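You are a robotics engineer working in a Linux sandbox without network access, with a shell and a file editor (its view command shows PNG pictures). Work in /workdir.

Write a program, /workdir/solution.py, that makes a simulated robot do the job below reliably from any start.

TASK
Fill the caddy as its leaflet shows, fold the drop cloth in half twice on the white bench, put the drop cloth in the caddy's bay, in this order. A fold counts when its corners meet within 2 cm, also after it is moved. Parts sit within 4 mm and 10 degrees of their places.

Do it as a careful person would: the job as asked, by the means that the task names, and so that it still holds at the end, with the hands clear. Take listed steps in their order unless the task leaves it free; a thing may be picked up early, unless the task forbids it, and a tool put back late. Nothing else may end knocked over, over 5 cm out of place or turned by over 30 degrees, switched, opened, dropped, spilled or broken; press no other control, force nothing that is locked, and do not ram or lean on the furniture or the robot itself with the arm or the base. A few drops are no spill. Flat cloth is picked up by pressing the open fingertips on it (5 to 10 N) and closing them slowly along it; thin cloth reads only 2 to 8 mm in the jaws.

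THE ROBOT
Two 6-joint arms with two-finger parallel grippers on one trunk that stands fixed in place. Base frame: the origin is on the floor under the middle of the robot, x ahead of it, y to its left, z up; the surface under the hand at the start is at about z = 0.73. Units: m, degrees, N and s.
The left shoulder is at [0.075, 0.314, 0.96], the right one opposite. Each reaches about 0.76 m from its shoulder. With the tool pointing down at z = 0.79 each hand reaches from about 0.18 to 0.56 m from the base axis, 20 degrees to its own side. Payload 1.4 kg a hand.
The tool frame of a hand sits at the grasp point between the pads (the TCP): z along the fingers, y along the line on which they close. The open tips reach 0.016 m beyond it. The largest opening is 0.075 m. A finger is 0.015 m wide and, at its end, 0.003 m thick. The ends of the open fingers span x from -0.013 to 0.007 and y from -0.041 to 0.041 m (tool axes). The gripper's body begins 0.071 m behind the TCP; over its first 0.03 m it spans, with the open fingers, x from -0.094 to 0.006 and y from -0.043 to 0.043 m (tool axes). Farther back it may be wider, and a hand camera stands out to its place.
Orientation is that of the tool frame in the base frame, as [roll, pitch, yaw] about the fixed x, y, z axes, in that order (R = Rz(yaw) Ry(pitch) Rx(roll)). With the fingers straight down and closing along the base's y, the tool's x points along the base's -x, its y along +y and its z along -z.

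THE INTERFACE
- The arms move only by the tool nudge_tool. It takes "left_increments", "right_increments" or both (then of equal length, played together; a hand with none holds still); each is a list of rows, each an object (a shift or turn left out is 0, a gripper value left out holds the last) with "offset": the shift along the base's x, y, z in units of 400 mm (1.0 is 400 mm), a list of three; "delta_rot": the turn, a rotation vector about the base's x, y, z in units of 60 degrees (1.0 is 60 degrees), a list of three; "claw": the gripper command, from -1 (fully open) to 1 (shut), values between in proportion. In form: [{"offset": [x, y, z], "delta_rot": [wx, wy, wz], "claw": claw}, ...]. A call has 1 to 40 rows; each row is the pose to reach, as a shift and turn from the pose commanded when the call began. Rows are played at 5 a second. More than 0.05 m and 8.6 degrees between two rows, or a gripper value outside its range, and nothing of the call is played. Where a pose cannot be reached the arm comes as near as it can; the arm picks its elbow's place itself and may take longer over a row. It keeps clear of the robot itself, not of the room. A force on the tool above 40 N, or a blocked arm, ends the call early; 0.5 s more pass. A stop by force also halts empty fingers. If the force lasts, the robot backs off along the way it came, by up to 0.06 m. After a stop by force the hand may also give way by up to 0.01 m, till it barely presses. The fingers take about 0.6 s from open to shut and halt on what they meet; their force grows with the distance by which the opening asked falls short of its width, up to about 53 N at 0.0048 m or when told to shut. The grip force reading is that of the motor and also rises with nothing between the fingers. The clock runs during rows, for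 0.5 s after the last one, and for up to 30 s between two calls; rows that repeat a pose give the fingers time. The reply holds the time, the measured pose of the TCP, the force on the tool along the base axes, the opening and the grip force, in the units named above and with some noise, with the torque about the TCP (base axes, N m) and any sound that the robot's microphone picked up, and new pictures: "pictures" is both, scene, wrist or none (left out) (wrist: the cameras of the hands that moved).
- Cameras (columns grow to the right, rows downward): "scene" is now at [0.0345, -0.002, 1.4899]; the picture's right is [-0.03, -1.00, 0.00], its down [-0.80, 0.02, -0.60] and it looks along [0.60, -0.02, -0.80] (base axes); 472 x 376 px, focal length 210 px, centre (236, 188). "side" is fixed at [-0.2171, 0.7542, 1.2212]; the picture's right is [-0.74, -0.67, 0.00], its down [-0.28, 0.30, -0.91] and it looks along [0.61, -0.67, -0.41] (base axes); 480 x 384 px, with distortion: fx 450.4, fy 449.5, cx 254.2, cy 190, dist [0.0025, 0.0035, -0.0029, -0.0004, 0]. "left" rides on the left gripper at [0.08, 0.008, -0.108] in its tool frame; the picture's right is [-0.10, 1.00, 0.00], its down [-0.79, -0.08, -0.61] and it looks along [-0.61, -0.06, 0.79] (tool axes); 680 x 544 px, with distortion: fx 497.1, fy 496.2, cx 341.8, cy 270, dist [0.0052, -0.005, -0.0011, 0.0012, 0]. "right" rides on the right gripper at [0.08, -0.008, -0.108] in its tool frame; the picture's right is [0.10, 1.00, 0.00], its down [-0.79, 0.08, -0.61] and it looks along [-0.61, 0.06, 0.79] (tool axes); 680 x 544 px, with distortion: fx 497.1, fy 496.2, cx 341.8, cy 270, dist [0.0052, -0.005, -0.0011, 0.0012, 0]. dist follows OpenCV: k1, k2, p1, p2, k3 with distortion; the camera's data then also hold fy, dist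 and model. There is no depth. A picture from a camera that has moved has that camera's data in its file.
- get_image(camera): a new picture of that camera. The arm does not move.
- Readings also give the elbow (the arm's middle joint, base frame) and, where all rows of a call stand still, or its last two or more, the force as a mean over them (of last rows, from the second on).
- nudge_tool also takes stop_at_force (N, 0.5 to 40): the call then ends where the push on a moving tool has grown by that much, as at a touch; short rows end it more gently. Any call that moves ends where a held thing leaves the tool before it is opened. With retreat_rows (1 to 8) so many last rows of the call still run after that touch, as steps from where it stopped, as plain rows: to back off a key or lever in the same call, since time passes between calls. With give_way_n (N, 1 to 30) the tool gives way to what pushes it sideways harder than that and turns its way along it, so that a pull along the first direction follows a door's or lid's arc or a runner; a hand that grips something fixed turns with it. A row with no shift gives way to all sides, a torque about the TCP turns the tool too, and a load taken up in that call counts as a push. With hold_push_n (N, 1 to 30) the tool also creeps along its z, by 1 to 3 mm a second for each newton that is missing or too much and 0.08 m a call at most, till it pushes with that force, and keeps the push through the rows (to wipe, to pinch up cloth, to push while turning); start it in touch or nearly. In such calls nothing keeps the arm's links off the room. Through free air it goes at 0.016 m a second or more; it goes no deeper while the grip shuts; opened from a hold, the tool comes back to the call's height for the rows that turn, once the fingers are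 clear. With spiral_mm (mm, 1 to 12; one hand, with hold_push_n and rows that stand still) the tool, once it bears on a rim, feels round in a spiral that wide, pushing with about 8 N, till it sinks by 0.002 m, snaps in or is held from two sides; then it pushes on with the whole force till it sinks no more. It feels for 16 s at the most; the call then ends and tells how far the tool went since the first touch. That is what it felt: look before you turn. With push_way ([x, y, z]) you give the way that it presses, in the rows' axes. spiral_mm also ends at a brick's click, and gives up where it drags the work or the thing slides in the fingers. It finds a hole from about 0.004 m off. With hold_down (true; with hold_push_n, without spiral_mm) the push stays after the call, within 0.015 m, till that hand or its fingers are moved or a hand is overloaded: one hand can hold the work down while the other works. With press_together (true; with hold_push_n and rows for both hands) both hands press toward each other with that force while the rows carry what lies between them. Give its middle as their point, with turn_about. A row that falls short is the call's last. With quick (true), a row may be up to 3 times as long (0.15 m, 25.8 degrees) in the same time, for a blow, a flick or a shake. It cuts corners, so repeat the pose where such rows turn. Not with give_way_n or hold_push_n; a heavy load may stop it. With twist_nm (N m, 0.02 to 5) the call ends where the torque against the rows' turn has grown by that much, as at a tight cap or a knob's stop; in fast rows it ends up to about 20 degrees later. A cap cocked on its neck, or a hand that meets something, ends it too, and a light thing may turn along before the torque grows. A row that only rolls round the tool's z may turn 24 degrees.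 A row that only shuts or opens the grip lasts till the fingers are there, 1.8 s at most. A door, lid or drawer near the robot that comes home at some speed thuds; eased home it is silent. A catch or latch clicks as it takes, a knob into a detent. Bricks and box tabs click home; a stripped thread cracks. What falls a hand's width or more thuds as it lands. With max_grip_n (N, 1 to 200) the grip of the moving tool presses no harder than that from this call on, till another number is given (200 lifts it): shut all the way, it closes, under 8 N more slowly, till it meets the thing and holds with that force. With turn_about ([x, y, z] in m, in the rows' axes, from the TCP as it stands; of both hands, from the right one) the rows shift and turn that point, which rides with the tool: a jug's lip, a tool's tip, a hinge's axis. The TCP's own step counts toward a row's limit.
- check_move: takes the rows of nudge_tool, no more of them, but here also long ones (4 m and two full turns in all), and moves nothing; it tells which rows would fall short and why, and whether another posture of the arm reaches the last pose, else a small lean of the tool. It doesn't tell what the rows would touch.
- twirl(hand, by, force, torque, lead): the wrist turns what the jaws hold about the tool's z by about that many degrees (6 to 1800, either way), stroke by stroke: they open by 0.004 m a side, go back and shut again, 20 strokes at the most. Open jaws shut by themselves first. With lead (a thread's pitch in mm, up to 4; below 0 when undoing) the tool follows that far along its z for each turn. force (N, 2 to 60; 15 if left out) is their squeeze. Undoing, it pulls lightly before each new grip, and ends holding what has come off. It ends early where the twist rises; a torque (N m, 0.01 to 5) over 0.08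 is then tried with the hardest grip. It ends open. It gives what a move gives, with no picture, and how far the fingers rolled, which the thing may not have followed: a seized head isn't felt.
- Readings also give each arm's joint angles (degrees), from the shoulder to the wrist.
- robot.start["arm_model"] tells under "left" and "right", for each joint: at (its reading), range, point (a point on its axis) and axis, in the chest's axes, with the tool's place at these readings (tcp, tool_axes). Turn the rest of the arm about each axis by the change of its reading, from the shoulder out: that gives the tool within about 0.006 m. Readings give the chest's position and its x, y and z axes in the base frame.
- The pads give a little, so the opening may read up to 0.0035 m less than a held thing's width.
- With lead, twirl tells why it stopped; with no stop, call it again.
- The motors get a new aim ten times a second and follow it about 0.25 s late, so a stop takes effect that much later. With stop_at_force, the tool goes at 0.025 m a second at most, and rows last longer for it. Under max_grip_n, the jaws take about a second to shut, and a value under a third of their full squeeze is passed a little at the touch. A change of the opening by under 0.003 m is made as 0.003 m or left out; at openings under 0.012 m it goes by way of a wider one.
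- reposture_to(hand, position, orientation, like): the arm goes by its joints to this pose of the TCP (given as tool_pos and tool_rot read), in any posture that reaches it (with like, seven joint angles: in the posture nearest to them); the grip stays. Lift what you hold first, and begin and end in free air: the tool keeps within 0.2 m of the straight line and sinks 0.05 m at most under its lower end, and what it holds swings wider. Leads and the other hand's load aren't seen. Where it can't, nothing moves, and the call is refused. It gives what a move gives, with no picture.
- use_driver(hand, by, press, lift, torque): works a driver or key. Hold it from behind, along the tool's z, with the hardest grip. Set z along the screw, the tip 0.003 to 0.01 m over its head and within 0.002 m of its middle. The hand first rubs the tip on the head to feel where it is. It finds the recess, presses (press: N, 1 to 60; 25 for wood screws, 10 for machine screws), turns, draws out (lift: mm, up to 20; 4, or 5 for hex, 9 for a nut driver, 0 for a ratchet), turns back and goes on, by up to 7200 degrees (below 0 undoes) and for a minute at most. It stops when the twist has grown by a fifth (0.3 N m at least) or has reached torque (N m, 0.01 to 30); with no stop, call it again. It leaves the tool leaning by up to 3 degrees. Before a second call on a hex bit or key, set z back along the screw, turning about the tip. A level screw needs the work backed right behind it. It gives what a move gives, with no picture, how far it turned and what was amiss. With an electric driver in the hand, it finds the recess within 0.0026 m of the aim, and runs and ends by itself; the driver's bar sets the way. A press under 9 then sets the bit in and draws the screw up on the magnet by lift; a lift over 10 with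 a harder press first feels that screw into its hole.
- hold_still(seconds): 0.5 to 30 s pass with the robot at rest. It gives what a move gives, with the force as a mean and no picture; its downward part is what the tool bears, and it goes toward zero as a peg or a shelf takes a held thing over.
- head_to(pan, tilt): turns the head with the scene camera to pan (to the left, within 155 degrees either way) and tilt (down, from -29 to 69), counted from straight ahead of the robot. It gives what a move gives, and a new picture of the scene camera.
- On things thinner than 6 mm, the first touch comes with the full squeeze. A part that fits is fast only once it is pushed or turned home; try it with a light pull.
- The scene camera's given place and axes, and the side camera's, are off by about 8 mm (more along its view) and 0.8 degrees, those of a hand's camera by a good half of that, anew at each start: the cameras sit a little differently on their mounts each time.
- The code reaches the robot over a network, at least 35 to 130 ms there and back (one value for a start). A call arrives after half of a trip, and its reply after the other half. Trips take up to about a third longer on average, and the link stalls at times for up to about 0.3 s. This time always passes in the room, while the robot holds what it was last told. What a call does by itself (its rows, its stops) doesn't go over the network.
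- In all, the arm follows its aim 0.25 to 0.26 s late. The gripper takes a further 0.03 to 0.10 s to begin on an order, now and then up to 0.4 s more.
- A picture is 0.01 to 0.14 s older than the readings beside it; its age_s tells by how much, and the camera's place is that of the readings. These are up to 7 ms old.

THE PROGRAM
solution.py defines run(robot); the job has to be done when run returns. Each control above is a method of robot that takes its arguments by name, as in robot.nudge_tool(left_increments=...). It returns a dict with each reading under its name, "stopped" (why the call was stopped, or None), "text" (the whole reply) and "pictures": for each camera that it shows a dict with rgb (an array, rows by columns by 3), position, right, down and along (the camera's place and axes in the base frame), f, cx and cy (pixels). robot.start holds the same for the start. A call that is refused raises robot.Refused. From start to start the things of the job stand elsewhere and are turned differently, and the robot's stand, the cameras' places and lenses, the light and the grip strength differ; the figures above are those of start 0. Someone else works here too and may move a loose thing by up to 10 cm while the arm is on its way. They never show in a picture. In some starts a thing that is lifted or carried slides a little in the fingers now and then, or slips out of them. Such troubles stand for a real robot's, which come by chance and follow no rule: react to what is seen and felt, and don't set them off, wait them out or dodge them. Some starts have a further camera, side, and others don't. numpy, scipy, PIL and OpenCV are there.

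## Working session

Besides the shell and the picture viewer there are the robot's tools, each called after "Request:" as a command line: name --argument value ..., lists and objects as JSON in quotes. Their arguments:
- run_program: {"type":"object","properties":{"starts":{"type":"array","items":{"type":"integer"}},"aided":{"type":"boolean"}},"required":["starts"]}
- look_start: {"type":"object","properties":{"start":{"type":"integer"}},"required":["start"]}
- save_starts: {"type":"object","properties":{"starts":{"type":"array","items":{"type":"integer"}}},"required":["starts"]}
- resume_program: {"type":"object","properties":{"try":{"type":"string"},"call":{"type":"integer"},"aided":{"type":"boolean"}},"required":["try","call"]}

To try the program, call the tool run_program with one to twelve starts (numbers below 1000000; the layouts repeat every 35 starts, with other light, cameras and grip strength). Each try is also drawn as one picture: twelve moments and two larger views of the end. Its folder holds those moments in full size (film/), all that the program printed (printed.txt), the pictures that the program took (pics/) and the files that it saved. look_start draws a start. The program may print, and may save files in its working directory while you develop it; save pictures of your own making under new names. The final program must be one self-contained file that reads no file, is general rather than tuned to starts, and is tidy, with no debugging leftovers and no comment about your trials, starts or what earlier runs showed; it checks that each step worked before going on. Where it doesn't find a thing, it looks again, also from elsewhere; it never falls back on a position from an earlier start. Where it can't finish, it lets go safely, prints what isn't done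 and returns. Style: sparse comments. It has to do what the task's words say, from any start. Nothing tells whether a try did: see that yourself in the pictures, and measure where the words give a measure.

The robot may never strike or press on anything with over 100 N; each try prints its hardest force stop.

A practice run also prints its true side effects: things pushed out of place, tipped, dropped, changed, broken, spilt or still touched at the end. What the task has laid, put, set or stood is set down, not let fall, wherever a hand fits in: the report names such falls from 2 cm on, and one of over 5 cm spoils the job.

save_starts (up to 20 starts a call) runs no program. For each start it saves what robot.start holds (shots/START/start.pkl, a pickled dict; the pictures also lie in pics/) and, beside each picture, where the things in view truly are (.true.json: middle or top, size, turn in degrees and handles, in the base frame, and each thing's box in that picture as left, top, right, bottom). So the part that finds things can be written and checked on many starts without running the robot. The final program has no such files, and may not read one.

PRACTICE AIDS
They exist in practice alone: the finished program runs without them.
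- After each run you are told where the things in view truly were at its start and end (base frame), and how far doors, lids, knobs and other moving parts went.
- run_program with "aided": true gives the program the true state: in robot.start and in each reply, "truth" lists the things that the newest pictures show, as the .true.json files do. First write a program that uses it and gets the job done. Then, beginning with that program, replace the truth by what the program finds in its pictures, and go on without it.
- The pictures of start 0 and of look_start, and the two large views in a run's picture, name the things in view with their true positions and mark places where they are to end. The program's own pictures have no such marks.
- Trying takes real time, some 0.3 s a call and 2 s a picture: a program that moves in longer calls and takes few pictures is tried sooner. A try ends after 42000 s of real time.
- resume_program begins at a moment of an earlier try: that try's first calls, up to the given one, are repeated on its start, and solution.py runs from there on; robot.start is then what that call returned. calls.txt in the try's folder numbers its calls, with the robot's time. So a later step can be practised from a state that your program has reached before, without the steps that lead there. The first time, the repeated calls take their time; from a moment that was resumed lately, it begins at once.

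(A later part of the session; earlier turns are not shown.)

View /tmp/s.png

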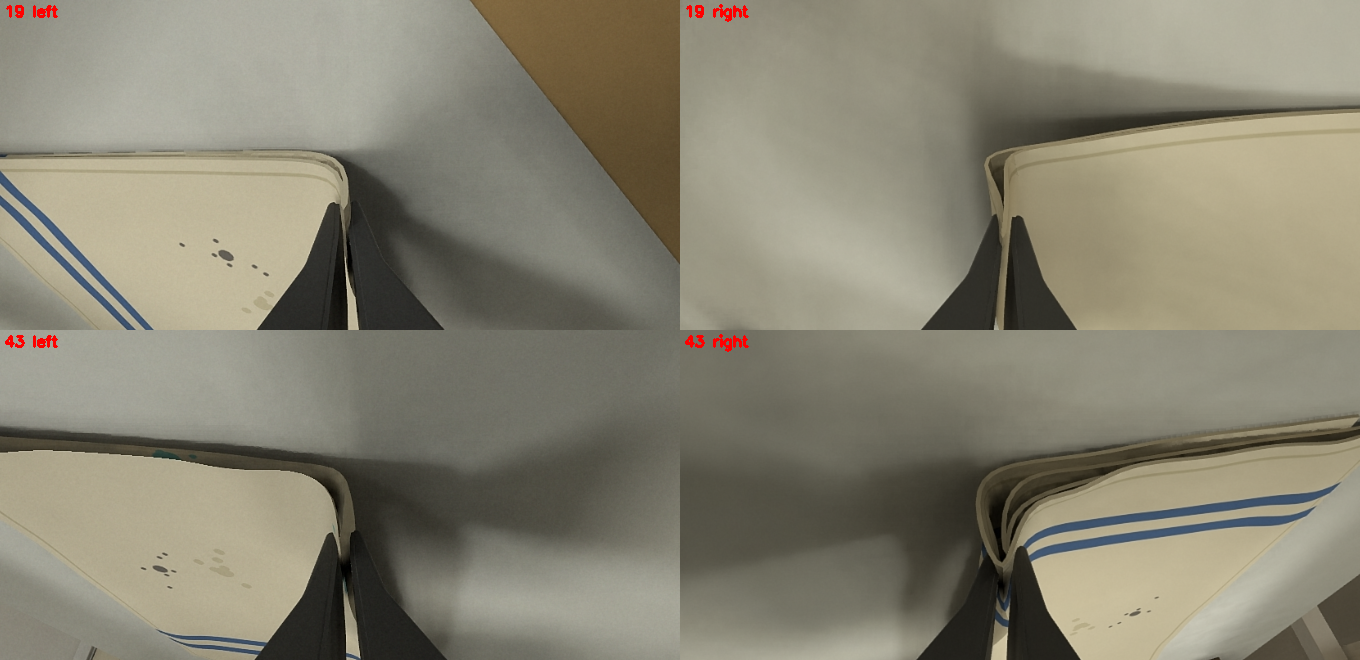

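```bash
cd /workdir; ls; ls src dev; wc -l src/*.py dev/*.py
```

```text
__pycache__
dev
exp
mk.sh
pics
runs
shots
solution.py
src
start0
states
tile.py
v
dev:
cal0.pkl
cal1.pkl
cal7.pkl
dry.py
dry2.py
dry3.py
dry_fill.py
fake.py
grid.py
hang.py
lagdata.py
lib.py
mkstates.py
rec.py
res.sh
sheet.py
show_sv.py
t_cal.py
t_find.py
t_held.py
t_kin.py
t_kin2.py
t_plan.py
t_sv.py
x1.py
x2.py
x3.py
x4.py
x5.py
x6.py
x7.py
x8.py
x9.py
y1.py
y2.py
y3.py
y4.py

src:
a_base.py
b_arm.py
c_view.py
d_marks.py
e_world.py
f_hands.py
g_parts.py
h_grasp.py
i_fill.py
p_cloth.py
   119 src/a_base.py
   241 src/b_arm.py
   193 src/c_view.py
   198 src/d_marks.py
   170 src/e_world.py
   150 src/f_hands.py
   269 src/g_parts.py
   143 src/h_grasp.py
   321 src/i_fill.py
    53 src/p_cloth.py
     6 dev/dry.py
    29 dev/dry2.py
    31 dev/dry3.py
    37 dev/dry_fill.py
    22 dev/fake.py
    21 dev/grid.py
    14 dev/hang.py
    19 dev/lagdata.py
    77 dev/lib.py
    10 dev/mkstates.py
    60 dev/rec.py
    20 dev/sheet.py
     9 dev/show_sv.py
    25 dev/t_cal.py
     8 dev/t_find.py
    16 dev/t_held.py
    31 dev/t_kin.py
    46 dev/t_kin2.py
    29 dev/t_plan.py
    15 dev/t_sv.py
     6 dev/x1.py
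    56 dev/x2.py
    78 dev/x3.py
   100 dev/x4.py
    21 dev/x5.py
   122 dev/x6.py
   134 dev/x7.py
   116 dev/x8.py
   126 dev/x9.py
    23 dev/y1.py
    63 dev/y2.py
    36 dev/y3.py
     9 dev/y4.py
  3272 total
```

```bash
cd /workdir; cat src/a_base.py src/b_arm.py
```

```text
"""Fill the paint caddy, fold the drop cloth twice and lay it in the caddy's bay."""
from contextlib import contextmanager, suppress
from copy import copy
from functools import cache, reduce
from itertools import chain
from typing import NamedTuple

import cv2
import numpy as np
from numpy import cos, pi, radians, sin
from numpy.linalg import norm
from scipy import ndimage
from scipy.optimize import least_squares
from scipy.spatial.transform import Rotation

BENCH = 0.73
EAST, NORTH, UP = np.eye(3)
OPEN = 0.075


class Trouble(Exception):
    """A step could not be done."""


class Blocked(Trouble):
    """The arm did not get where it was sent."""


class Dropped(Exception):
    """What the hand held is gone."""


# ---------------------------------------------------------------- geometry

def turn(vector):
    return Rotation.from_rotvec(vector).as_matrix()


def turn_of(matrix):
    return Rotation.from_matrix(matrix).as_rotvec()


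def about(axis, angle):
    angle = np.asarray(angle)[..., None, None]
    cross = np.cross(np.eye(3), axis)
    return np.eye(3) + sin(angle) * cross + (1 - cos(angle)) * (cross @ cross)


def unit(v):
    return v / np.maximum(norm(v, axis=-1, keepdims=True), 1e-12)


def level(angle):
    """Horizontal unit vectors."""
    return np.stack([cos(angle), sin(angle), np.zeros_like(angle)], -1)


def bearing(v):
    return np.arctan2(v[..., 1], v[..., 0])


def wrap(angle):
    return (angle + pi) % (2 * pi) - pi


def at_height(point, z):
    return np.array([point[0], point[1], z])


def frame_along(axis, side):
    x = unit(np.cross(side, axis))
    return np.c_[x, np.cross(axis, x), axis]


def hand_frame(heading, pitch):
    """Fingers down, then leaning forward by pitch towards heading."""
    return about(UP, heading) @ about(NORTH, pi - pitch)


# -------------------------------------------------------------- kinematics

SHOULDER, UPPER_ARM, FOREARM, WRIST = np.array([[0.02, 0, 0.96], [0, 0, 0.264], [0.245, 0, 0.06], [0.074, 0, 0]])
TOOL_OFFSET = np.array([0.044, 0, 0.1663])
TOOL_AT_ZERO = about(NORTH, pi / 2)
JOINT_LOW = radians([-140, -88, -72, -88, -88, -118])
JOINT_HIGH = radians([140, 118, 85, 88, 88, 118])


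def forward(base, q):
    """TCP, tool axes, and a point and an axis for each joint; for one or many postures."""
    q = np.moveaxis(q, -1, 0)
    swing = about(UP, q[0])
    upper, fore, wrist = (swing @ about(NORTH, angle) for angle in np.cumsum(q[1:4], 0))
    R = wrist @ about(UP, q[4]) @ about(EAST, q[5]) @ TOOL_AT_ZERO
    zero = np.zeros_like(R[..., 0])
    points = base + np.cumsum([zero, swing @ SHOULDER, upper @ UPPER_ARM, fore @ FOREARM, wrist @ WRIST, zero], 0)
    axes = np.array([swing[..., 2], swing[..., 1], swing[..., 1], swing[..., 1], wrist[..., 2], R[..., 2]])
    return points[5] + R @ TOOL_OFFSET, R, points, axes


def inverse(base, p, R):
    """Joint angles for one or many tool poses; the elbow bends past its limit where the arm is too short."""
    centre = p - R @ TOOL_OFFSET - base
    swing = bearing(centre)
    M = about(UP, -swing) @ R @ TOOL_AT_ZERO.T
    dip = np.arctan2(-M[..., 2, 0], M[..., 0, 0])
    r = np.hypot(centre[..., 0], centre[..., 1]) - SHOULDER[0] - WRIST[0] * cos(dip)
    z = centre[..., 2] - SHOULDER[2] + WRIST[0] * sin(dip)
    upper, fore = norm(UPPER_ARM), norm(FOREARM)
    stretch = (r * r + z * z - upper ** 2 - fore ** 2) / (2 * upper * fore)
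    bend = np.arccos(np.clip(stretch, -1, 1)) - np.sqrt(np.maximum(stretch - 1, 0))
    lift = np.arctan2(r, z) - np.arctan2(fore * sin(bend), upper + fore * cos(bend))
    elbow = bend - np.arctan2(FOREARM[0], FOREARM[2])
    return np.stack([swing, lift, elbow, dip - lift - elbow, np.arcsin(np.clip(M[..., 1, 0], -1, 1)),
                     np.arctan2(-M[..., 1, 2], M[..., 1, 1])], -1)


def margins(q):
    return np.minimum(q - JOINT_LOW, JOINT_HIGH - q)


class Arm:
    """One arm: its calibration, and commands that lead each joint by its friction lag."""

    def __init__(self, name, start):
        self.name = name
        self.side = 1 if name == 'left' else -1
        self.base = np.array([0.06, 0.3 * self.side, 0])
        self.offsets, self.shift, self.tilt = np.zeros(6), np.zeros(3), np.zeros(3)
        self.read(start)
        self.aim = self.q.copy()
        self.opening = OPEN
        self.lag = np.stack([np.zeros(6), radians([0.25, 1.1, 0.8, 0.6, 0.7, 0.7])], 1)
        self.lag_cov = np.tile(np.diag(radians([0.3, 0.25]) ** 2), (6, 1, 1))
        camera = start['pictures'][name]
        p, R = forward(self.base, self.q)[:2]
        self.eye = R.T @ (camera['position'] - p), R.T @ camera_axes(camera)
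        self.attempt, self.failures, self.shyness = None, [], 0

    @contextmanager
    def wary(self):
        """If the step fails, keep away from the pose that was attempted, and from the trunk if the arm was stopped."""
        try:
            yield
        except Trouble as trouble:
            log('TROUBLE', trouble)  #D
            self.failures.append(self.attempt)
            self.shyness += 0.005 * isinstance(trouble, Blocked)

    def take_heart(self):
        self.failures, self.shyness = [], 0

    def read(self, reply):
        R = Rotation.from_euler('xyz', reply[self.name + '_tool_rot'], degrees=True).as_matrix()
        self.q = inverse(self.base, np.array(reply[self.name + '_tool_pos']), R)
        self.width = reply[self.name + '_width']
        self.force = np.array(reply[self.name + '_contact_force'])

    @property
    def mount(self):
        """The shift and turn by which the whole arm is off."""
        pivot, R = self.base + 0.96 * UP, turn(self.tilt + [0.002 * self.side, -0.015, 0])
        return pivot - R @ pivot + self.shift, R

    def chain(self, q=None):
        """Like forward, but as the arm truly stands."""
        origin, M = self.mount
        p, R, points, axes = forward(self.base, (self.q if q is None else q) + self.offsets)
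        return p @ M.T + origin, M @ R, points @ M.T + origin, axes @ M.T

    def pose(self, q=None):
        return self.chain(q)[:2]

    def joints(self, p, R):
        origin, M = self.mount
        return inverse(self.base, (p - origin) @ M, M.T @ R) - self.offsets

    def slack(self, p, R):
        """How far the joints stay from their limits, in radians; negative out of reach."""
        return margins(self.joints(p, R)).min(-1)

    def jacobian(self, point):
        """How a point that rides with the tool moves with each joint."""
        _, _, origins, axes = self.chain()
        return np.cross(axes, point - origins).T

    def raised(self, p, R, z):
        """The pose lifted to at least that height, and drawn in as far as the reach demands."""
        if z <= p[2]:
            return p, R
        points = at_height(p, z) - np.outer(np.arange(0, 0.15, 0.005), level(bearing(p - self.base)))
        return points[np.argmax(self.slack(points, R) > 0.03)], R

    def line(self, poses, start=None):
        """Joint path along straight lines through the poses."""
        q = self.q if start is None else start
        path, (p0, R0) = [q[None]], self.pose(q)
        for p, R in poses:
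            w = turn_of(R @ R0.T)
            t = np.linspace(0, 1, 2 + int(max(norm(p - p0) / 0.01, norm(w) / 0.04)))[1:, None]
            path.append(self.joints(p0 + t * (p - p0), turn(t * w) @ R0))
            p0, R0 = p, R
        return self.checked(np.vstack(path))

    def arc(self, pose, start=None):
        """Joint path that turns all joints evenly."""
        q, goal = self.q if start is None else start, self.joints(*pose)
        return self.checked(np.linspace(q, goal, 2 + int(np.abs(goal - q).max() / 0.03)))

    def checked(self, path):
        if (margins(path[1:]) + [0, 0, 0.2, 0, 0, 0]).min() < -0.07:
            raise Trouble(f'the {self.name} hand cannot reach')
        return path

    def effort(self, path):
        """Progress along a joint path, in rows at full speed."""
        p, R = forward(self.base, path)[:2]
        shifts, turns = norm(np.diff(p, axis=0), axis=1), norm(turn_of(R[1:] @ R[:-1].mT), axis=1)
        return np.r_[0, np.cumsum(np.maximum(shifts / 0.04, turns / 0.125) + 1e-6)]

    def lead(self, path):
        """Commands that drag the joints along the path."""
        middle, half = self.lag.T
        aims, aim, q = [], self.aim, self.q
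        for goal in path:
            moving = np.abs(goal - q) > 0.08 * half + radians(0.02)
            aim = np.where(moving, goal + middle + half * np.sign(goal - q), aim)
            q = np.where(moving, goal, q)
            aims.append(np.clip(aim, JOINT_LOW, JOINT_HIGH))
        return aims

    def learn(self, before, aims):
        """Update each joint's dead band from the lag that is left after a free move."""
        middle, half = self.lag.T
        q, way = before, np.zeros(6)
        for aim in aims:
            dragged = np.clip(q, aim - middle - half, aim - middle + half)
            way = np.where(np.abs(dragged - q) > 1e-4, np.sign(dragged - q), way)
            q = dragged
        for j in np.flatnonzero(way):
            h = np.array([1, way[j]])
            travel = min(np.abs(self.q - before).max(), 0.5)
            cov = self.lag_cov[j] + np.diag(radians([0.3, 0.15]) ** 2) * (travel + 0.02)
            gain = cov @ h / (h @ cov @ h + radians(0.15) ** 2)
            self.lag[j] += gain * (self.aim[j] - self.q[j] - h @ self.lag[j])
            self.lag_cov[j] = cov - np.outer(gain, h @ cov)
        self.lag[:, 1] = np.clip(self.lag[:, 1], radians(0.1), radians(2))
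        self.lag[:, 0] = np.clip(self.lag[:, 0], *(self.aim - self.q + np.outer([-1.2, 1.2], self.lag[:, 1])))

    def forget_aim(self):
        """The robot has reset its command to about where the arm is."""
        self.aim = self.q.copy()
        self.lag[:, 0] = 0
        self.lag_cov[:] = np.diag(radians([0.6, 0.1]) ** 2)


def camera_axes(picture):
    u, _, vt = np.linalg.svd(np.c_[picture['right'], picture['down'], picture['along']])
    return u @ vt


class Body:
    """Plays joint paths on the robot."""

    def __init__(self, robot):
        self.robot = robot
        self.left, self.right = self.arms = Arm('left', robot.start), Arm('right', robot.start)
        self.reply = robot.start

    def call(self, control, **arguments):
        self.reply = getattr(self.robot, control)(**arguments)
        for arm in self.arms:
            arm.read(self.reply)
        return self.reply

    def send(self, aims, openings=None, **options):
        """One call through the commanded joint angles; steps that are too long are split."""
        poses = {arm: [forward(arm.base, q)[:2] for q in [arm.aim, *aims[arm]]] for arm in aims}
        count = len(next(iter(aims.values())))
        widths = {arm: np.r_[arm.opening, np.broadcast_to((openings or {}).get(arm, arm.opening), count)] for arm in aims}
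        rows = {arm: [] for arm in aims}
        for i in range(count):
            steps = {arm: (way[i + 1][0] - way[i][0], turn_of(way[i + 1][1] @ way[i][1].T)) for arm, way in poses.items()}
            parts = 1 + int(max(max(norm(d) / 0.049, norm(w) / 0.147) for d, w in steps.values()))
            for arm, (d, w) in steps.items():
                p, R = poses[arm][i]
                rows[arm] += [(p + t * d, turn(t * w) @ R, widths[arm][i + 1]) for t in np.arange(1, parts + 1) / parts]
        origin = {arm: poses[arm][0] for arm in aims}
        total = len(next(iter(rows.values())))
        for first in range(0, total, 40):
            arguments = dict(options)
            if first + 40 < total:
                arguments.pop('pictures', None)
            for arm in aims:
                p0, R0 = origin[arm]
                arguments[arm.name + '_increments'] = [
                    {'offset': ((p - p0) / 0.4).tolist(), 'delta_rot': (turn_of(R @ R0.T) * 3 / pi).tolist(),
                     'claw': float(np.clip(1 - 2 * width / OPEN, -1, 1))} for p, R, width in rows[arm][first:first + 40]]
                origin[arm] = rows[arm][first:first + 40][-1][:2]
            reply = self.call('nudge_tool', **arguments)
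            short = [arm for arm in aims if reply['stopped'] or f'{arm.name} hand out of reach' in reply['text']]
            for arm in aims:
                arm.aim, arm.opening = aims[arm][-1], widths[arm][-1]
            for arm in short:
                arm.forget_aim()
            if short:
                return False
        return True

    def move(self, paths, speed=1.0, openings=None, free=True, rest=0, **options):
        """Run joint paths together, easing in and out. False if the robot stopped short."""
        efforts = {arm: arm.effort(path) for arm, path in paths.items()}
        length = max(effort[-1] for effort in efforts.values()) / speed
        pace = [1.0]
        while sum(pace) < length:
            i = np.arange(len(pace) + 1)
            pace = np.minimum(1, np.minimum(0.5 * (i + 1), 0.25 * 2.0 ** i[::-1]))
        t = np.r_[np.cumsum(pace) / sum(pace), np.ones(rest)]
        before = {arm: arm.q for arm in paths}
        aims = {arm: arm.lead(np.stack([np.interp(t * efforts[arm][-1], efforts[arm], joint) for joint in path.T], 1))
                for arm, path in paths.items()}
        done = self.send(aims, openings, **options)
        if done and free:
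            for arm in paths:
                arm.learn(before[arm], aims[arm])
        return done

    def reach(self, goals, within=0.002, tries=3, speed=0.5, **options):
        """Straight to the goal poses, then correct what is left."""
        for _ in range(tries):
            if not self.move({arm: arm.line([pose]) for arm, pose in goals.items()}, speed, **options):
                return False
            goals = {arm: (p, R) for arm, (p, R) in goals.items()
                     if norm(arm.pose()[0] - p) > within or norm(turn_of(arm.pose()[1] @ R.T)) > 10 * within}
            if not goals:
                break
        return True

    def inch(self, arm, *steps, free=True, **options):
        """Turn a few joints by these steps in turn, while their friction holds the others."""
        middle, half = arm.lag.T
        before, q, aims = arm.q, arm.q, []
        for step in steps:
            rows = 2 + int(np.abs(step).max() / 0.015)
            aims += list(q + middle + half * np.sign(step) + np.outer(np.arange(1, rows + 1) / rows, step))
            q = q + step
        done = self.send({arm: aims + aims[-1:]}, **options)
        if done and free:
            arm.learn(before, aims)
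        return done

    def ease(self, *arms):
        """Stop pushing, without moving."""
        return self.send({arm: [arm.q + arm.lag[:, 0]] * 2 for arm in arms})

    def grip(self, openings, rows=1, **options):
        """Change the openings evenly over some rows while the arms stand still."""
        ramps = {arm: np.linspace(min(arm.opening, arm.width) if width < arm.width else arm.width, width, rows + 1)[1:]
                 for arm, width in openings.items()}
        return self.send({arm: [arm.aim] * rows for arm in openings}, ramps, **options)
```

```bash
cd /workdir; cat src/c_view.py src/d_marks.py
```

```text
# ------------------------------------------------------------------ vision

# Outline of a finger in the hand camera's view: x, y beyond the pad's face, z (tool axes).
FINGER = np.array([[6.6, 23.6, -52], [6.6, 7.55, -13.6], [6.5, 2.7, 14.3], [5.9, 0, 13.7],
                   [-4.4, 0, 13.7], [-17, 0, -0.4], [-56.6, 2.7, -43.9]]) / 1000


def finger_outlines(width):
    return [(FINGER + [0, width / 2, 0]) * [1, side, 1] for side in (1, -1)]


class Edges:
    """Contour samples: points, tangents, and the colour step from left to right of each (zero for any step)."""

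    def __init__(self, points, tangents, step):
        self.points = np.reshape(points, (-1, 3))
        self.tangents = np.broadcast_to(tangents, self.points.shape)
        self.steps = np.broadcast_to(np.asarray(step, float), self.points.shape)

    @staticmethod
    def join(parts):
        return Edges(*(np.vstack([getattr(e, name) for e in parts]) for name in ('points', 'tangents', 'steps')))

    @staticmethod
    def line(a, b, count, step):
        a, b = np.array(a, float), np.array(b, float)
        return Edges(a + np.outer((np.arange(count) + 1) / (count + 1), b - a), unit(b - a), step)

    @staticmethod
    def circle(centre, radius, count, step):
        a = np.arange(count) * 2 * pi / count
        return Edges(centre + radius * level(a), level(a + pi / 2), step)

    def moved(self, p, R):
        return Edges(self.points @ R.T + p, self.tangents @ R.T, self.steps)

    def __getitem__(self, index):
        return Edges(self.points[index], self.tangents[index], self.steps[index])


class View:
    """An undistorted picture with the pose of its camera."""

    def __init__(self, picture, arm=None, q=None):
        self.focal = np.array([picture['f'], picture.get('fy', picture['f'])])
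        self.centre = np.array([picture['cx'], picture['cy']], float)
        lens = np.vstack([np.c_[np.diag(self.focal), self.centre], [0, 0, 1]])
        rgb = cv2.undistort(np.asarray(picture['rgb']), lens, np.array(picture.get('dist', np.zeros(5)), float))[:440]
        self.image = cv2.GaussianBlur(rgb.astype(np.float32), (0, 0), 0.7)
        self.hidden = np.ones(rgb.shape[:2], np.uint8)
        self.hidden[4:-4, 4:-4] = 0
        self.p, self.R = np.array(picture['position'], float), camera_axes(picture)
        self.arm, self.blurs = arm, {}
        if arm:
            self.q, self.width, self.play = arm.q if q is None else q, arm.width, np.zeros(6)
            self.place()

    def tool(self):
        return self.arm.pose(self.q + self.play)

    def place(self):
        p, R = self.tool()
        self.p, self.R = p + R @ self.arm.eye[0], R @ self.arm.eye[1]

    def hide_gripper(self):
        p, R = self.tool()
        self.hidden[430:] = 1
        for outline in finger_outlines(self.width):
            uv = self.project(np.vstack([outline, outline[0] - [0.04, 0, 0]]) @ R.T + p)
            polygon = [uv.round().astype(np.int32)]
            cv2.fillPoly(self.hidden, polygon, 1)
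            cv2.polylines(self.hidden, polygon, True, 1, 7)
        return self

    def without(self, parts):
        """The same view with these parts masked."""
        view = copy(self)
        view.hidden = self.hidden.copy()
        for part in parts:
            ring = (part.radius + 0.001) * level(np.arange(16) * pi / 8) @ frame_along(part.axis, unit(part.axis + NORTH + 0.3)).T
            points = np.vstack([ring + part.along(s) for s in (part.sunk, part.length)])
            if ((points - self.p) @ self.R[:, 2]).min() > 0.02:
                cv2.fillConvexPoly(view.hidden, cv2.convexHull(self.project(points).round().astype(np.int32)), 1)
        return view

    def project(self, points):
        c = (points - self.p) @ self.R
        return c[..., :2] / np.maximum(c[..., 2:], 1e-3) * self.focal + self.centre

    def ray(self, uv):
        xy = (np.asarray(uv) - self.centre) / self.focal
        return np.concatenate([xy, np.ones_like(xy[..., :1])], -1) @ self.R.T

    def on_plane(self, uv, z):
        ray = self.ray(uv)
        return self.p + ray * (z - self.p[2]) / np.minimum(ray[..., 2:], -1e-3)

    def sample(self, uv, image=None):
        """Picture values at pixel positions, and whether these can be seen."""
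        at = np.clip(uv, -9, 9999).astype(np.float32).reshape(-1, uv.shape[-2], 2)
        values = cv2.remap(self.image if image is None else image, at, None, cv2.INTER_LINEAR)
        seen = cv2.remap(self.hidden, at, None, cv2.INTER_NEAREST, borderValue=1) == 0
        return values.reshape(uv.shape[:-1] + values.shape[2:]), seen.reshape(uv.shape[:-1])

    def normals(self, edges):
        uv = self.project(edges.points)
        along = unit(self.project(edges.points + 1e-4 * edges.tangents) - uv)
        return uv, along[:, ::-1] * [-1, 1]

    def match(self, edges, reach):
        """The strongest fitting colour step near each sample: pixel, normal, found, visible."""
        uv, normal = self.normals(edges)
        s = np.arange(-reach - 1.5, reach + 1.6, 0.5)
        colours, seen = self.sample(uv[:, None] + normal[:, None] * s[:, None])
        change = (colours[:, 4:] - colours[:, :-4]) * (seen[:, 4:] & seen[:, :-4])[..., None]
        size = norm(edges.steps, axis=1)[:, None]
        slope = np.where(size > 0, np.einsum('nsc,nc->ns', change, unit(edges.steps)), norm(change, axis=2))
        s, size = s[2:-2], np.where(size > 0, size, 50)
        peaks = (slope[:, 1:-1] >= slope[:, :-2]) & (slope[:, 1:-1] > slope[:, 2:])
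        merit = np.minimum(slope, 0.3 * size) * (1 - 0.5 * (s / s[-1]) ** 2) + 0.05 * slope
        k = 1 + (merit[:, 1:-1] * peaks).argmax(1)
        i = np.arange(len(k))
        a, b, c = slope[i, k - 1], slope[i, k], slope[i, k + 1]
        offset = s[k] + 0.25 * np.clip((a - c) / np.minimum(a - 2 * b + c, -1e-6), -2, 2)
        visible = seen[:, seen.shape[1] // 2]
        found = visible & peaks[i, k - 1] & (b > np.maximum(0.1 * size[:, 0], 2.5)) & seen[i, k] & seen[i, k + 4]
        return uv + normal * offset[:, None], normal, found, visible

    def misfit(self, points, pixels, normal):
        """Distances from matched edges in pixels, and their gradients by the points."""
        c = (points - self.p) @ self.R
        scaled = normal * self.focal / c[:, 2:]
        gradient = np.c_[scaled, -(scaled * c[:, :2]).sum(1) / c[:, 2]] @ self.R.T
        return ((self.project(points) - pixels) * normal).sum(1), gradient

    def contrast(self, uv, normal, steps, gap):
        """How well each colour step shows between two points gap pixels to either side; 0 where hidden."""
        if gap not in self.blurs:
            self.blurs[gap] = cv2.GaussianBlur(self.image, (0, 0), gap / 2).round().astype(np.uint8)
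        (a, left), (b, right) = (self.sample(uv + side * gap * normal, self.blurs[gap]) for side in (-1, 1))
        weights = (steps / (0.5 * (steps ** 2).sum(-1, keepdims=True))).astype(np.float32)
        return np.clip(np.einsum('...c,...c', b - a.astype(np.float32), weights), -0.5, 1) * (left & right)

    def support(self, edges, shifts, gap):
        """How many samples of the contour show when it is shifted in space."""
        return self.contrast(self.project(edges.points + shifts[:, None]), self.normals(edges)[1], edges.steps, gap).sum(1)


def grid(reach, step):
    """Level offsets on a square grid."""
    x = np.arange(-int(reach / step), int(reach / step) + 1) * step
    return np.stack([*np.meshgrid(x, x), np.zeros((len(x), len(x)))], -1).reshape(-1, 3)


def twist_jacobian(points, gradient, centre):
    """Derivatives by a turn about centre and by a shift of the points."""
    return np.c_[np.cross(points - centre, gradient), gradient]


def robust_step(residual, jacobian, scale, state, spread):
    """One Gauss-Newton step with Cauchy weights and a Gaussian prior round zero."""
    weight = 1 / (1 + (residual / scale) ** 2) / (2 * scale) ** 2
    normal = jacobian.T @ (jacobian * weight[:, None]) + np.diag(1 / spread ** 2)
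    return -np.linalg.solve(normal, jacobian.T @ (weight * residual) + state / spread ** 2)


def fit_camera(view, edges, reaches, turn_spread, shift_spread):
    """Move the camera till the edges fit. Gives the numbers of fitting and of visible samples."""
    state, spread = np.zeros(6), np.repeat([turn_spread, shift_spread], 3)
    for reach in reaches:
        pixels, normal, found, visible = view.match(edges, reach)
        for _ in range(3):
            residual, gradient = view.misfit(edges.points[found], pixels[found], normal[found])
            step = robust_step(residual, -twist_jacobian(edges.points[found], gradient, view.p), reach / 4, state, spread)
            state += step
            view.R, view.p = turn(step[:3]) @ view.R, view.p + step[3:]
    return (np.abs(residual) < 1).sum(), visible.sum()


def calibrate_eye(arm, pictures):
    """Find the hand camera's mount from the outline of the open fingers."""
    view = View(pictures[0])
    view.image = np.sort([View(picture).image for picture in pictures], 0)[-2]
    view.p, view.R = arm.eye
    parts = []
    for side, outline in zip((1, -1), finger_outlines(arm.width)):
        parts += [Edges.line(a, b, count, [50 * side] * 3) for a, b, count in zip(outline, outline[1:], (14, 8, 3, 4, 8, 12))]
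    fitting, visible = fit_camera(view, Edges.join(parts), (30, 20, 12, 8, 5, 3, 2, 2), 0.007, 0.005)
    if fitting > 0.6 * visible:
        arm.eye = view.p, view.R
    return fitting > 0.6 * visible


# --------------------------------------------------- caddy, board and cloth

PAINTS = {'red': (170, 40, 35), 'yellow': (215, 170, 40), 'green': (45, 115, 55),
          'blue': (45, 65, 135), 'white': (225, 220, 200), 'black': (45, 42, 38)}
WHITE, WOOD, BROWN, SHADE, CREAM, STRIPE = np.array(
    [(195, 190, 175), (205, 170, 100), (135, 97, 55), (70, 52, 28), (225, 210, 165), (85, 115, 145)], float)


def box_outline(eye, low, high, step, spacing=0.012):
    """Level edges of the outline of a box, as seen from eye."""
    corners = np.array([[low[0], low[1]], [high[0], low[1]], [high[0], high[1]], [low[0], high[1]]])
    parts = []
    for a, b in zip(corners, np.roll(corners, -1, 0)):
        z = low[2] if (eye[:2] - a) @ [b[1] - a[1], a[0] - b[0]] > 0 else high[2]
        parts.append(Edges.line([*a, z], [*b, z], int(norm(b - a) / spacing), step))
    return parts


class Landmark:
    """Something of known shape that lies flat on the bench at x, y and yaw."""

    def __init__(self, place):
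        self.place = np.array(place, float)
        self.prior = self.place.copy()

    @property
    def frame(self):
        return at_height(self.place, BENCH), about(UP, self.place[2])

    def world(self, local):
        p, R = self.frame
        return np.asarray(local) @ R.T + p

    def local(self, points):
        p, R = self.frame
        return (points - p) @ R

    def edges(self, view):
        return self.shape(self.local(view.p)).moved(*self.frame)


class Caddy(Landmark):
    TOP, RIM, FLOOR = 0.024, 0.036, 0.006
    HOLES = {colour: (-0.075 + 0.052 * (i % 3), -0.107 - 0.052 * (i // 3), 0.024) for i, colour in enumerate(PAINTS)}
    HOLES.update({i: (0.083, -0.095 - 0.038 * i, 0.024) for i in range(3)})

    def holes(self):
        return Edges.join([Edges.circle(hole, 0.01935, 48, WOOD - PAINTS[name]) if name in PAINTS else
                           Edges.circle(hole, 0.007, 24, WOOD - SHADE) for name, hole in self.HOLES.items()])

    def rims(self, eye):
        """The upper edges of the block and of the bay's walls."""
        loops = [[(x, y, z) for x, y in ((-w, b), (-w, a), (w, a), (w, b), (-w, b))] for w, a, b, z in
                 ((0.104, -0.188, -0.078, self.TOP), (0.105, -0.078, 0.188, self.RIM), (0.1, -0.073, 0.183, self.RIM))]
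        loops[0] = loops[0][:5 if eye[1] < -0.078 else 4]
        return Edges.join([Edges.line(a, b, int(norm(np.subtract(a, b)) / 0.006), 0) for loop in loops for a, b in zip(loop, loop[1:])])

    def shape(self, eye):
        parts = [Edges.circle(hole, 0.01935, 20, WOOD - PAINTS[name]) if name in PAINTS else
                 Edges.circle(hole, 0.007, 8, WOOD - SHADE) for name, hole in self.HOLES.items()]
        block = box_outline(eye, (-0.104, -0.188, 0), (0.104, -0.078, self.TOP), WHITE - 0.85 * WOOD)
        bay = box_outline(eye, (-0.105, -0.078, 0), (0.105, 0.188, self.RIM), WHITE - 0.85 * WOOD)
        return Edges.join(parts + block[:2] + block[3:] + bay[1:])


class Board(Landmark):
    TOP, BLOCKS = 0.012, (-0.052, 0, 0.052)

    def shape(self, eye):
        parts = box_outline(eye, (-0.075, -0.145, 0), (0.075, 0.145, self.TOP), WHITE - BROWN, 0.01)
        for x in self.BLOCKS:
            parts += box_outline(eye, (x - 0.015, 0.0905, 0.03), (x + 0.015, 0.1205, 0.03), (-30, -28, -20), 0.009)
        return Edges.join(parts)


class Sheet(Landmark):
    """The cloth while it lies open."""
    HALF = np.array([0.1995, 0.1472])

    def shape(self, eye):
        x, y = self.HALF
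        far = eye[2] > 0.6
        parts = box_outline(eye, (-x, -y, 0.001), (x, y, 0.001), (-20, 0, 20), 0.03 if far else 0.015)
        stripes = [(0.0276, 0.048)] if far else [(0.0276, 0.034), (0.0416, 0.048)]
        step = (60, 35, -10) if far else CREAM - STRIPE
        for outer, inner in stripes:
            for low, high in ((x - inner, x - outer), (outer - x, inner - x)):
                sides = box_outline(eye, (low, -y, 0.0015), (high, y, 0.0015), step, 0.01 if far else 0.024)
                ends = [Edges([(low + high) / 2, end * y, 0.0015], -end * EAST, step) for end in (-1, 1)]
                parts += sides + ends * 3
        return Edges.join(parts)


def sweep(mark, views, reach, step, yaws, gap):
    """For each yaw the best score and place on a grid round the landmark, best first."""
    shifts, places = grid(reach, step), []
    for yaw in yaws:
        trial = type(mark)(mark.place + [0, 0, yaw])
        score = sum(view.support(trial.edges(view), shifts, gap) for view in views)
        places.append((score.max(), type(mark)(trial.place + shifts[score.argmax()])))
    return sorted(places, key=lambda found: -found[0])


def find_landmark(guess, view, yaws):
    """Search the head camera's picture. Gives the landmark and the share of its outline that fits."""
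    rough = sweep(guess, [view], 0.21, 0.01, yaws, 2.5)[:6]
    score, mark = max((sweep(mark, [view], 0.015, 0.003, radians(np.arange(-4, 5)), 1.5)[0] for _, mark in rough),
                      key=lambda found: found[0])
    return mark, score / len(mark.edges(view).points)


def adjust(sightings, arms, landmarks, scale):
    """Fit the arms' calibrations and the landmarks' places to all matched edges together."""
    views = list({id(s[0]): s[0] for s in sightings}.values())
    blocks = [(arm, name, spread) for arm in arms for name, spread in
              (('offsets', radians([3] * 6)), ('shift', [0.012] * 3), ('tilt', [0.004, 0.004, 0.0001]))]
    blocks += [(mark, 'place', [0.015, 0.015, 0.03]) for mark in landmarks]
    blocks += [(view, 'play', radians([0.15] * 6)) for view in views]
    spread = np.concatenate([block[2] for block in blocks])
    ends = np.cumsum([len(block[2]) for block in blocks])
    at = {(id(owner), name): slice(end - len(size), end) for (owner, name, size), end in zip(blocks, ends)}
    for _ in range(3):
        residuals, jacobians = [], []
        for view, mark, local, pixels, normal in sightings:
            points = mark.world(local)
            residual, gradient = view.misfit(points, pixels, normal)
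            _, _, origins, axes = view.arm.chain(view.q + view.play)
            by_joint = np.stack([-np.cross(points - o, gradient) @ a for o, a in zip(origins, axes)], 1)
            J = np.zeros((len(points), len(spread)))
            J[:, at[id(view.arm), 'offsets']] = J[:, at[id(view), 'play']] = by_joint
            J[:, at[id(view.arm), 'shift']] = -gradient
            J[:, at[id(view.arm), 'tilt']] = -np.cross(points - origins[1], gradient)
            J[:, at[id(mark), 'place']] = twist_jacobian(points, gradient, mark.frame[0])[:, [3, 4, 2]]
            residuals.append(residual)
            jacobians.append(J)
        state = np.concatenate([getattr(owner, name) - (owner.prior if name == 'place' else 0) for owner, name, _ in blocks])
        step = robust_step(np.concatenate(residuals), np.vstack(jacobians), scale, state, spread)
        for owner, name, _ in blocks:
            setattr(owner, name, getattr(owner, name) + step[at[id(owner), name]])
        for view in views:
            view.place()


def lock_on(view, marks, reach):
    """Turn the camera to where the landmarks are in its picture. Gives the number of fitting samples."""
    view.place()
    edges, p, R = Edges.join([mark.edges(view) for mark in marks]), view.p, view.R
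    shifts, results = grid(reach, 5)[:, :2], []
    for roll in (0, -0.05, 0.05) if reach > 40 else (0,):
        view.p, view.R = p, R @ about(UP, roll)
        uv, normal = view.normals(edges)
        shift = shifts[view.contrast(uv + shifts[:, None], normal, edges.steps, 6).sum(1).argmax()] / view.focal
        view.R = view.R @ turn([shift[1], -shift[0], 0])
        results.append((*fit_camera(view, edges, (12, 8, 5, 3, 2), 0.015, 0.006), view.p, view.R))
    fitting, visible, view.p, view.R = max(results, key=lambda result: result[0])
    return fitting if fitting > max(0.45 * visible, 30) else 0


def calibrate_arm(arm, views, mark):
    """Lock on from several seed pictures; keep the calibration that explains the most. Gives that number."""
    def restore(offsets, shift, tilt, place, plays):
        arm.offsets, arm.shift, arm.tilt, mark.place = offsets, shift, tilt, place
        for view, view.play in zip(views, plays):
            view.place()

    def state():
        return arm.offsets, arm.shift, arm.tilt, mark.place, [view.play for view in views]

    blank, results = state(), [(0, state())]
    strength = {view: lock_on(view, [mark], 90) for view in views}
    order = sorted(views, key=lambda view: -strength[view])
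    for seed in order[:4]:
        restore(*blank)
        sightings = []
        for view in [seed] + [view for view in order if view is not seed]:
            if lock_on(view, [mark], 35 if sightings else 90):
                sightings += sight(view, [mark])
                adjust(sightings, [arm], [mark], 1.0)
                restore(*state())
        for reach in (5, 3) if sightings else ():
            adjust([s for view in views for s in sight(view, [mark], reach)] or sightings, [arm], [mark], reach / 4)
        results.append((sum(len(s[2]) for view in views for s in sight(view, [mark], 1.5)), state()))
    count, best = max(results, key=lambda result: result[0])
    restore(*best)
    return count


def sight(view, marks, reach=2):
    sightings = []
    for mark in marks:
        edges = mark.edges(view)
        pixels, normal, found, _ = view.match(edges, reach)
        found &= norm(edges.points - view.p, axis=1) < 0.6
        if found.sum() > 10:
            sightings.append((view, mark, mark.local(edges.points[found]), pixels[found], normal[found]))
    return sightings
```

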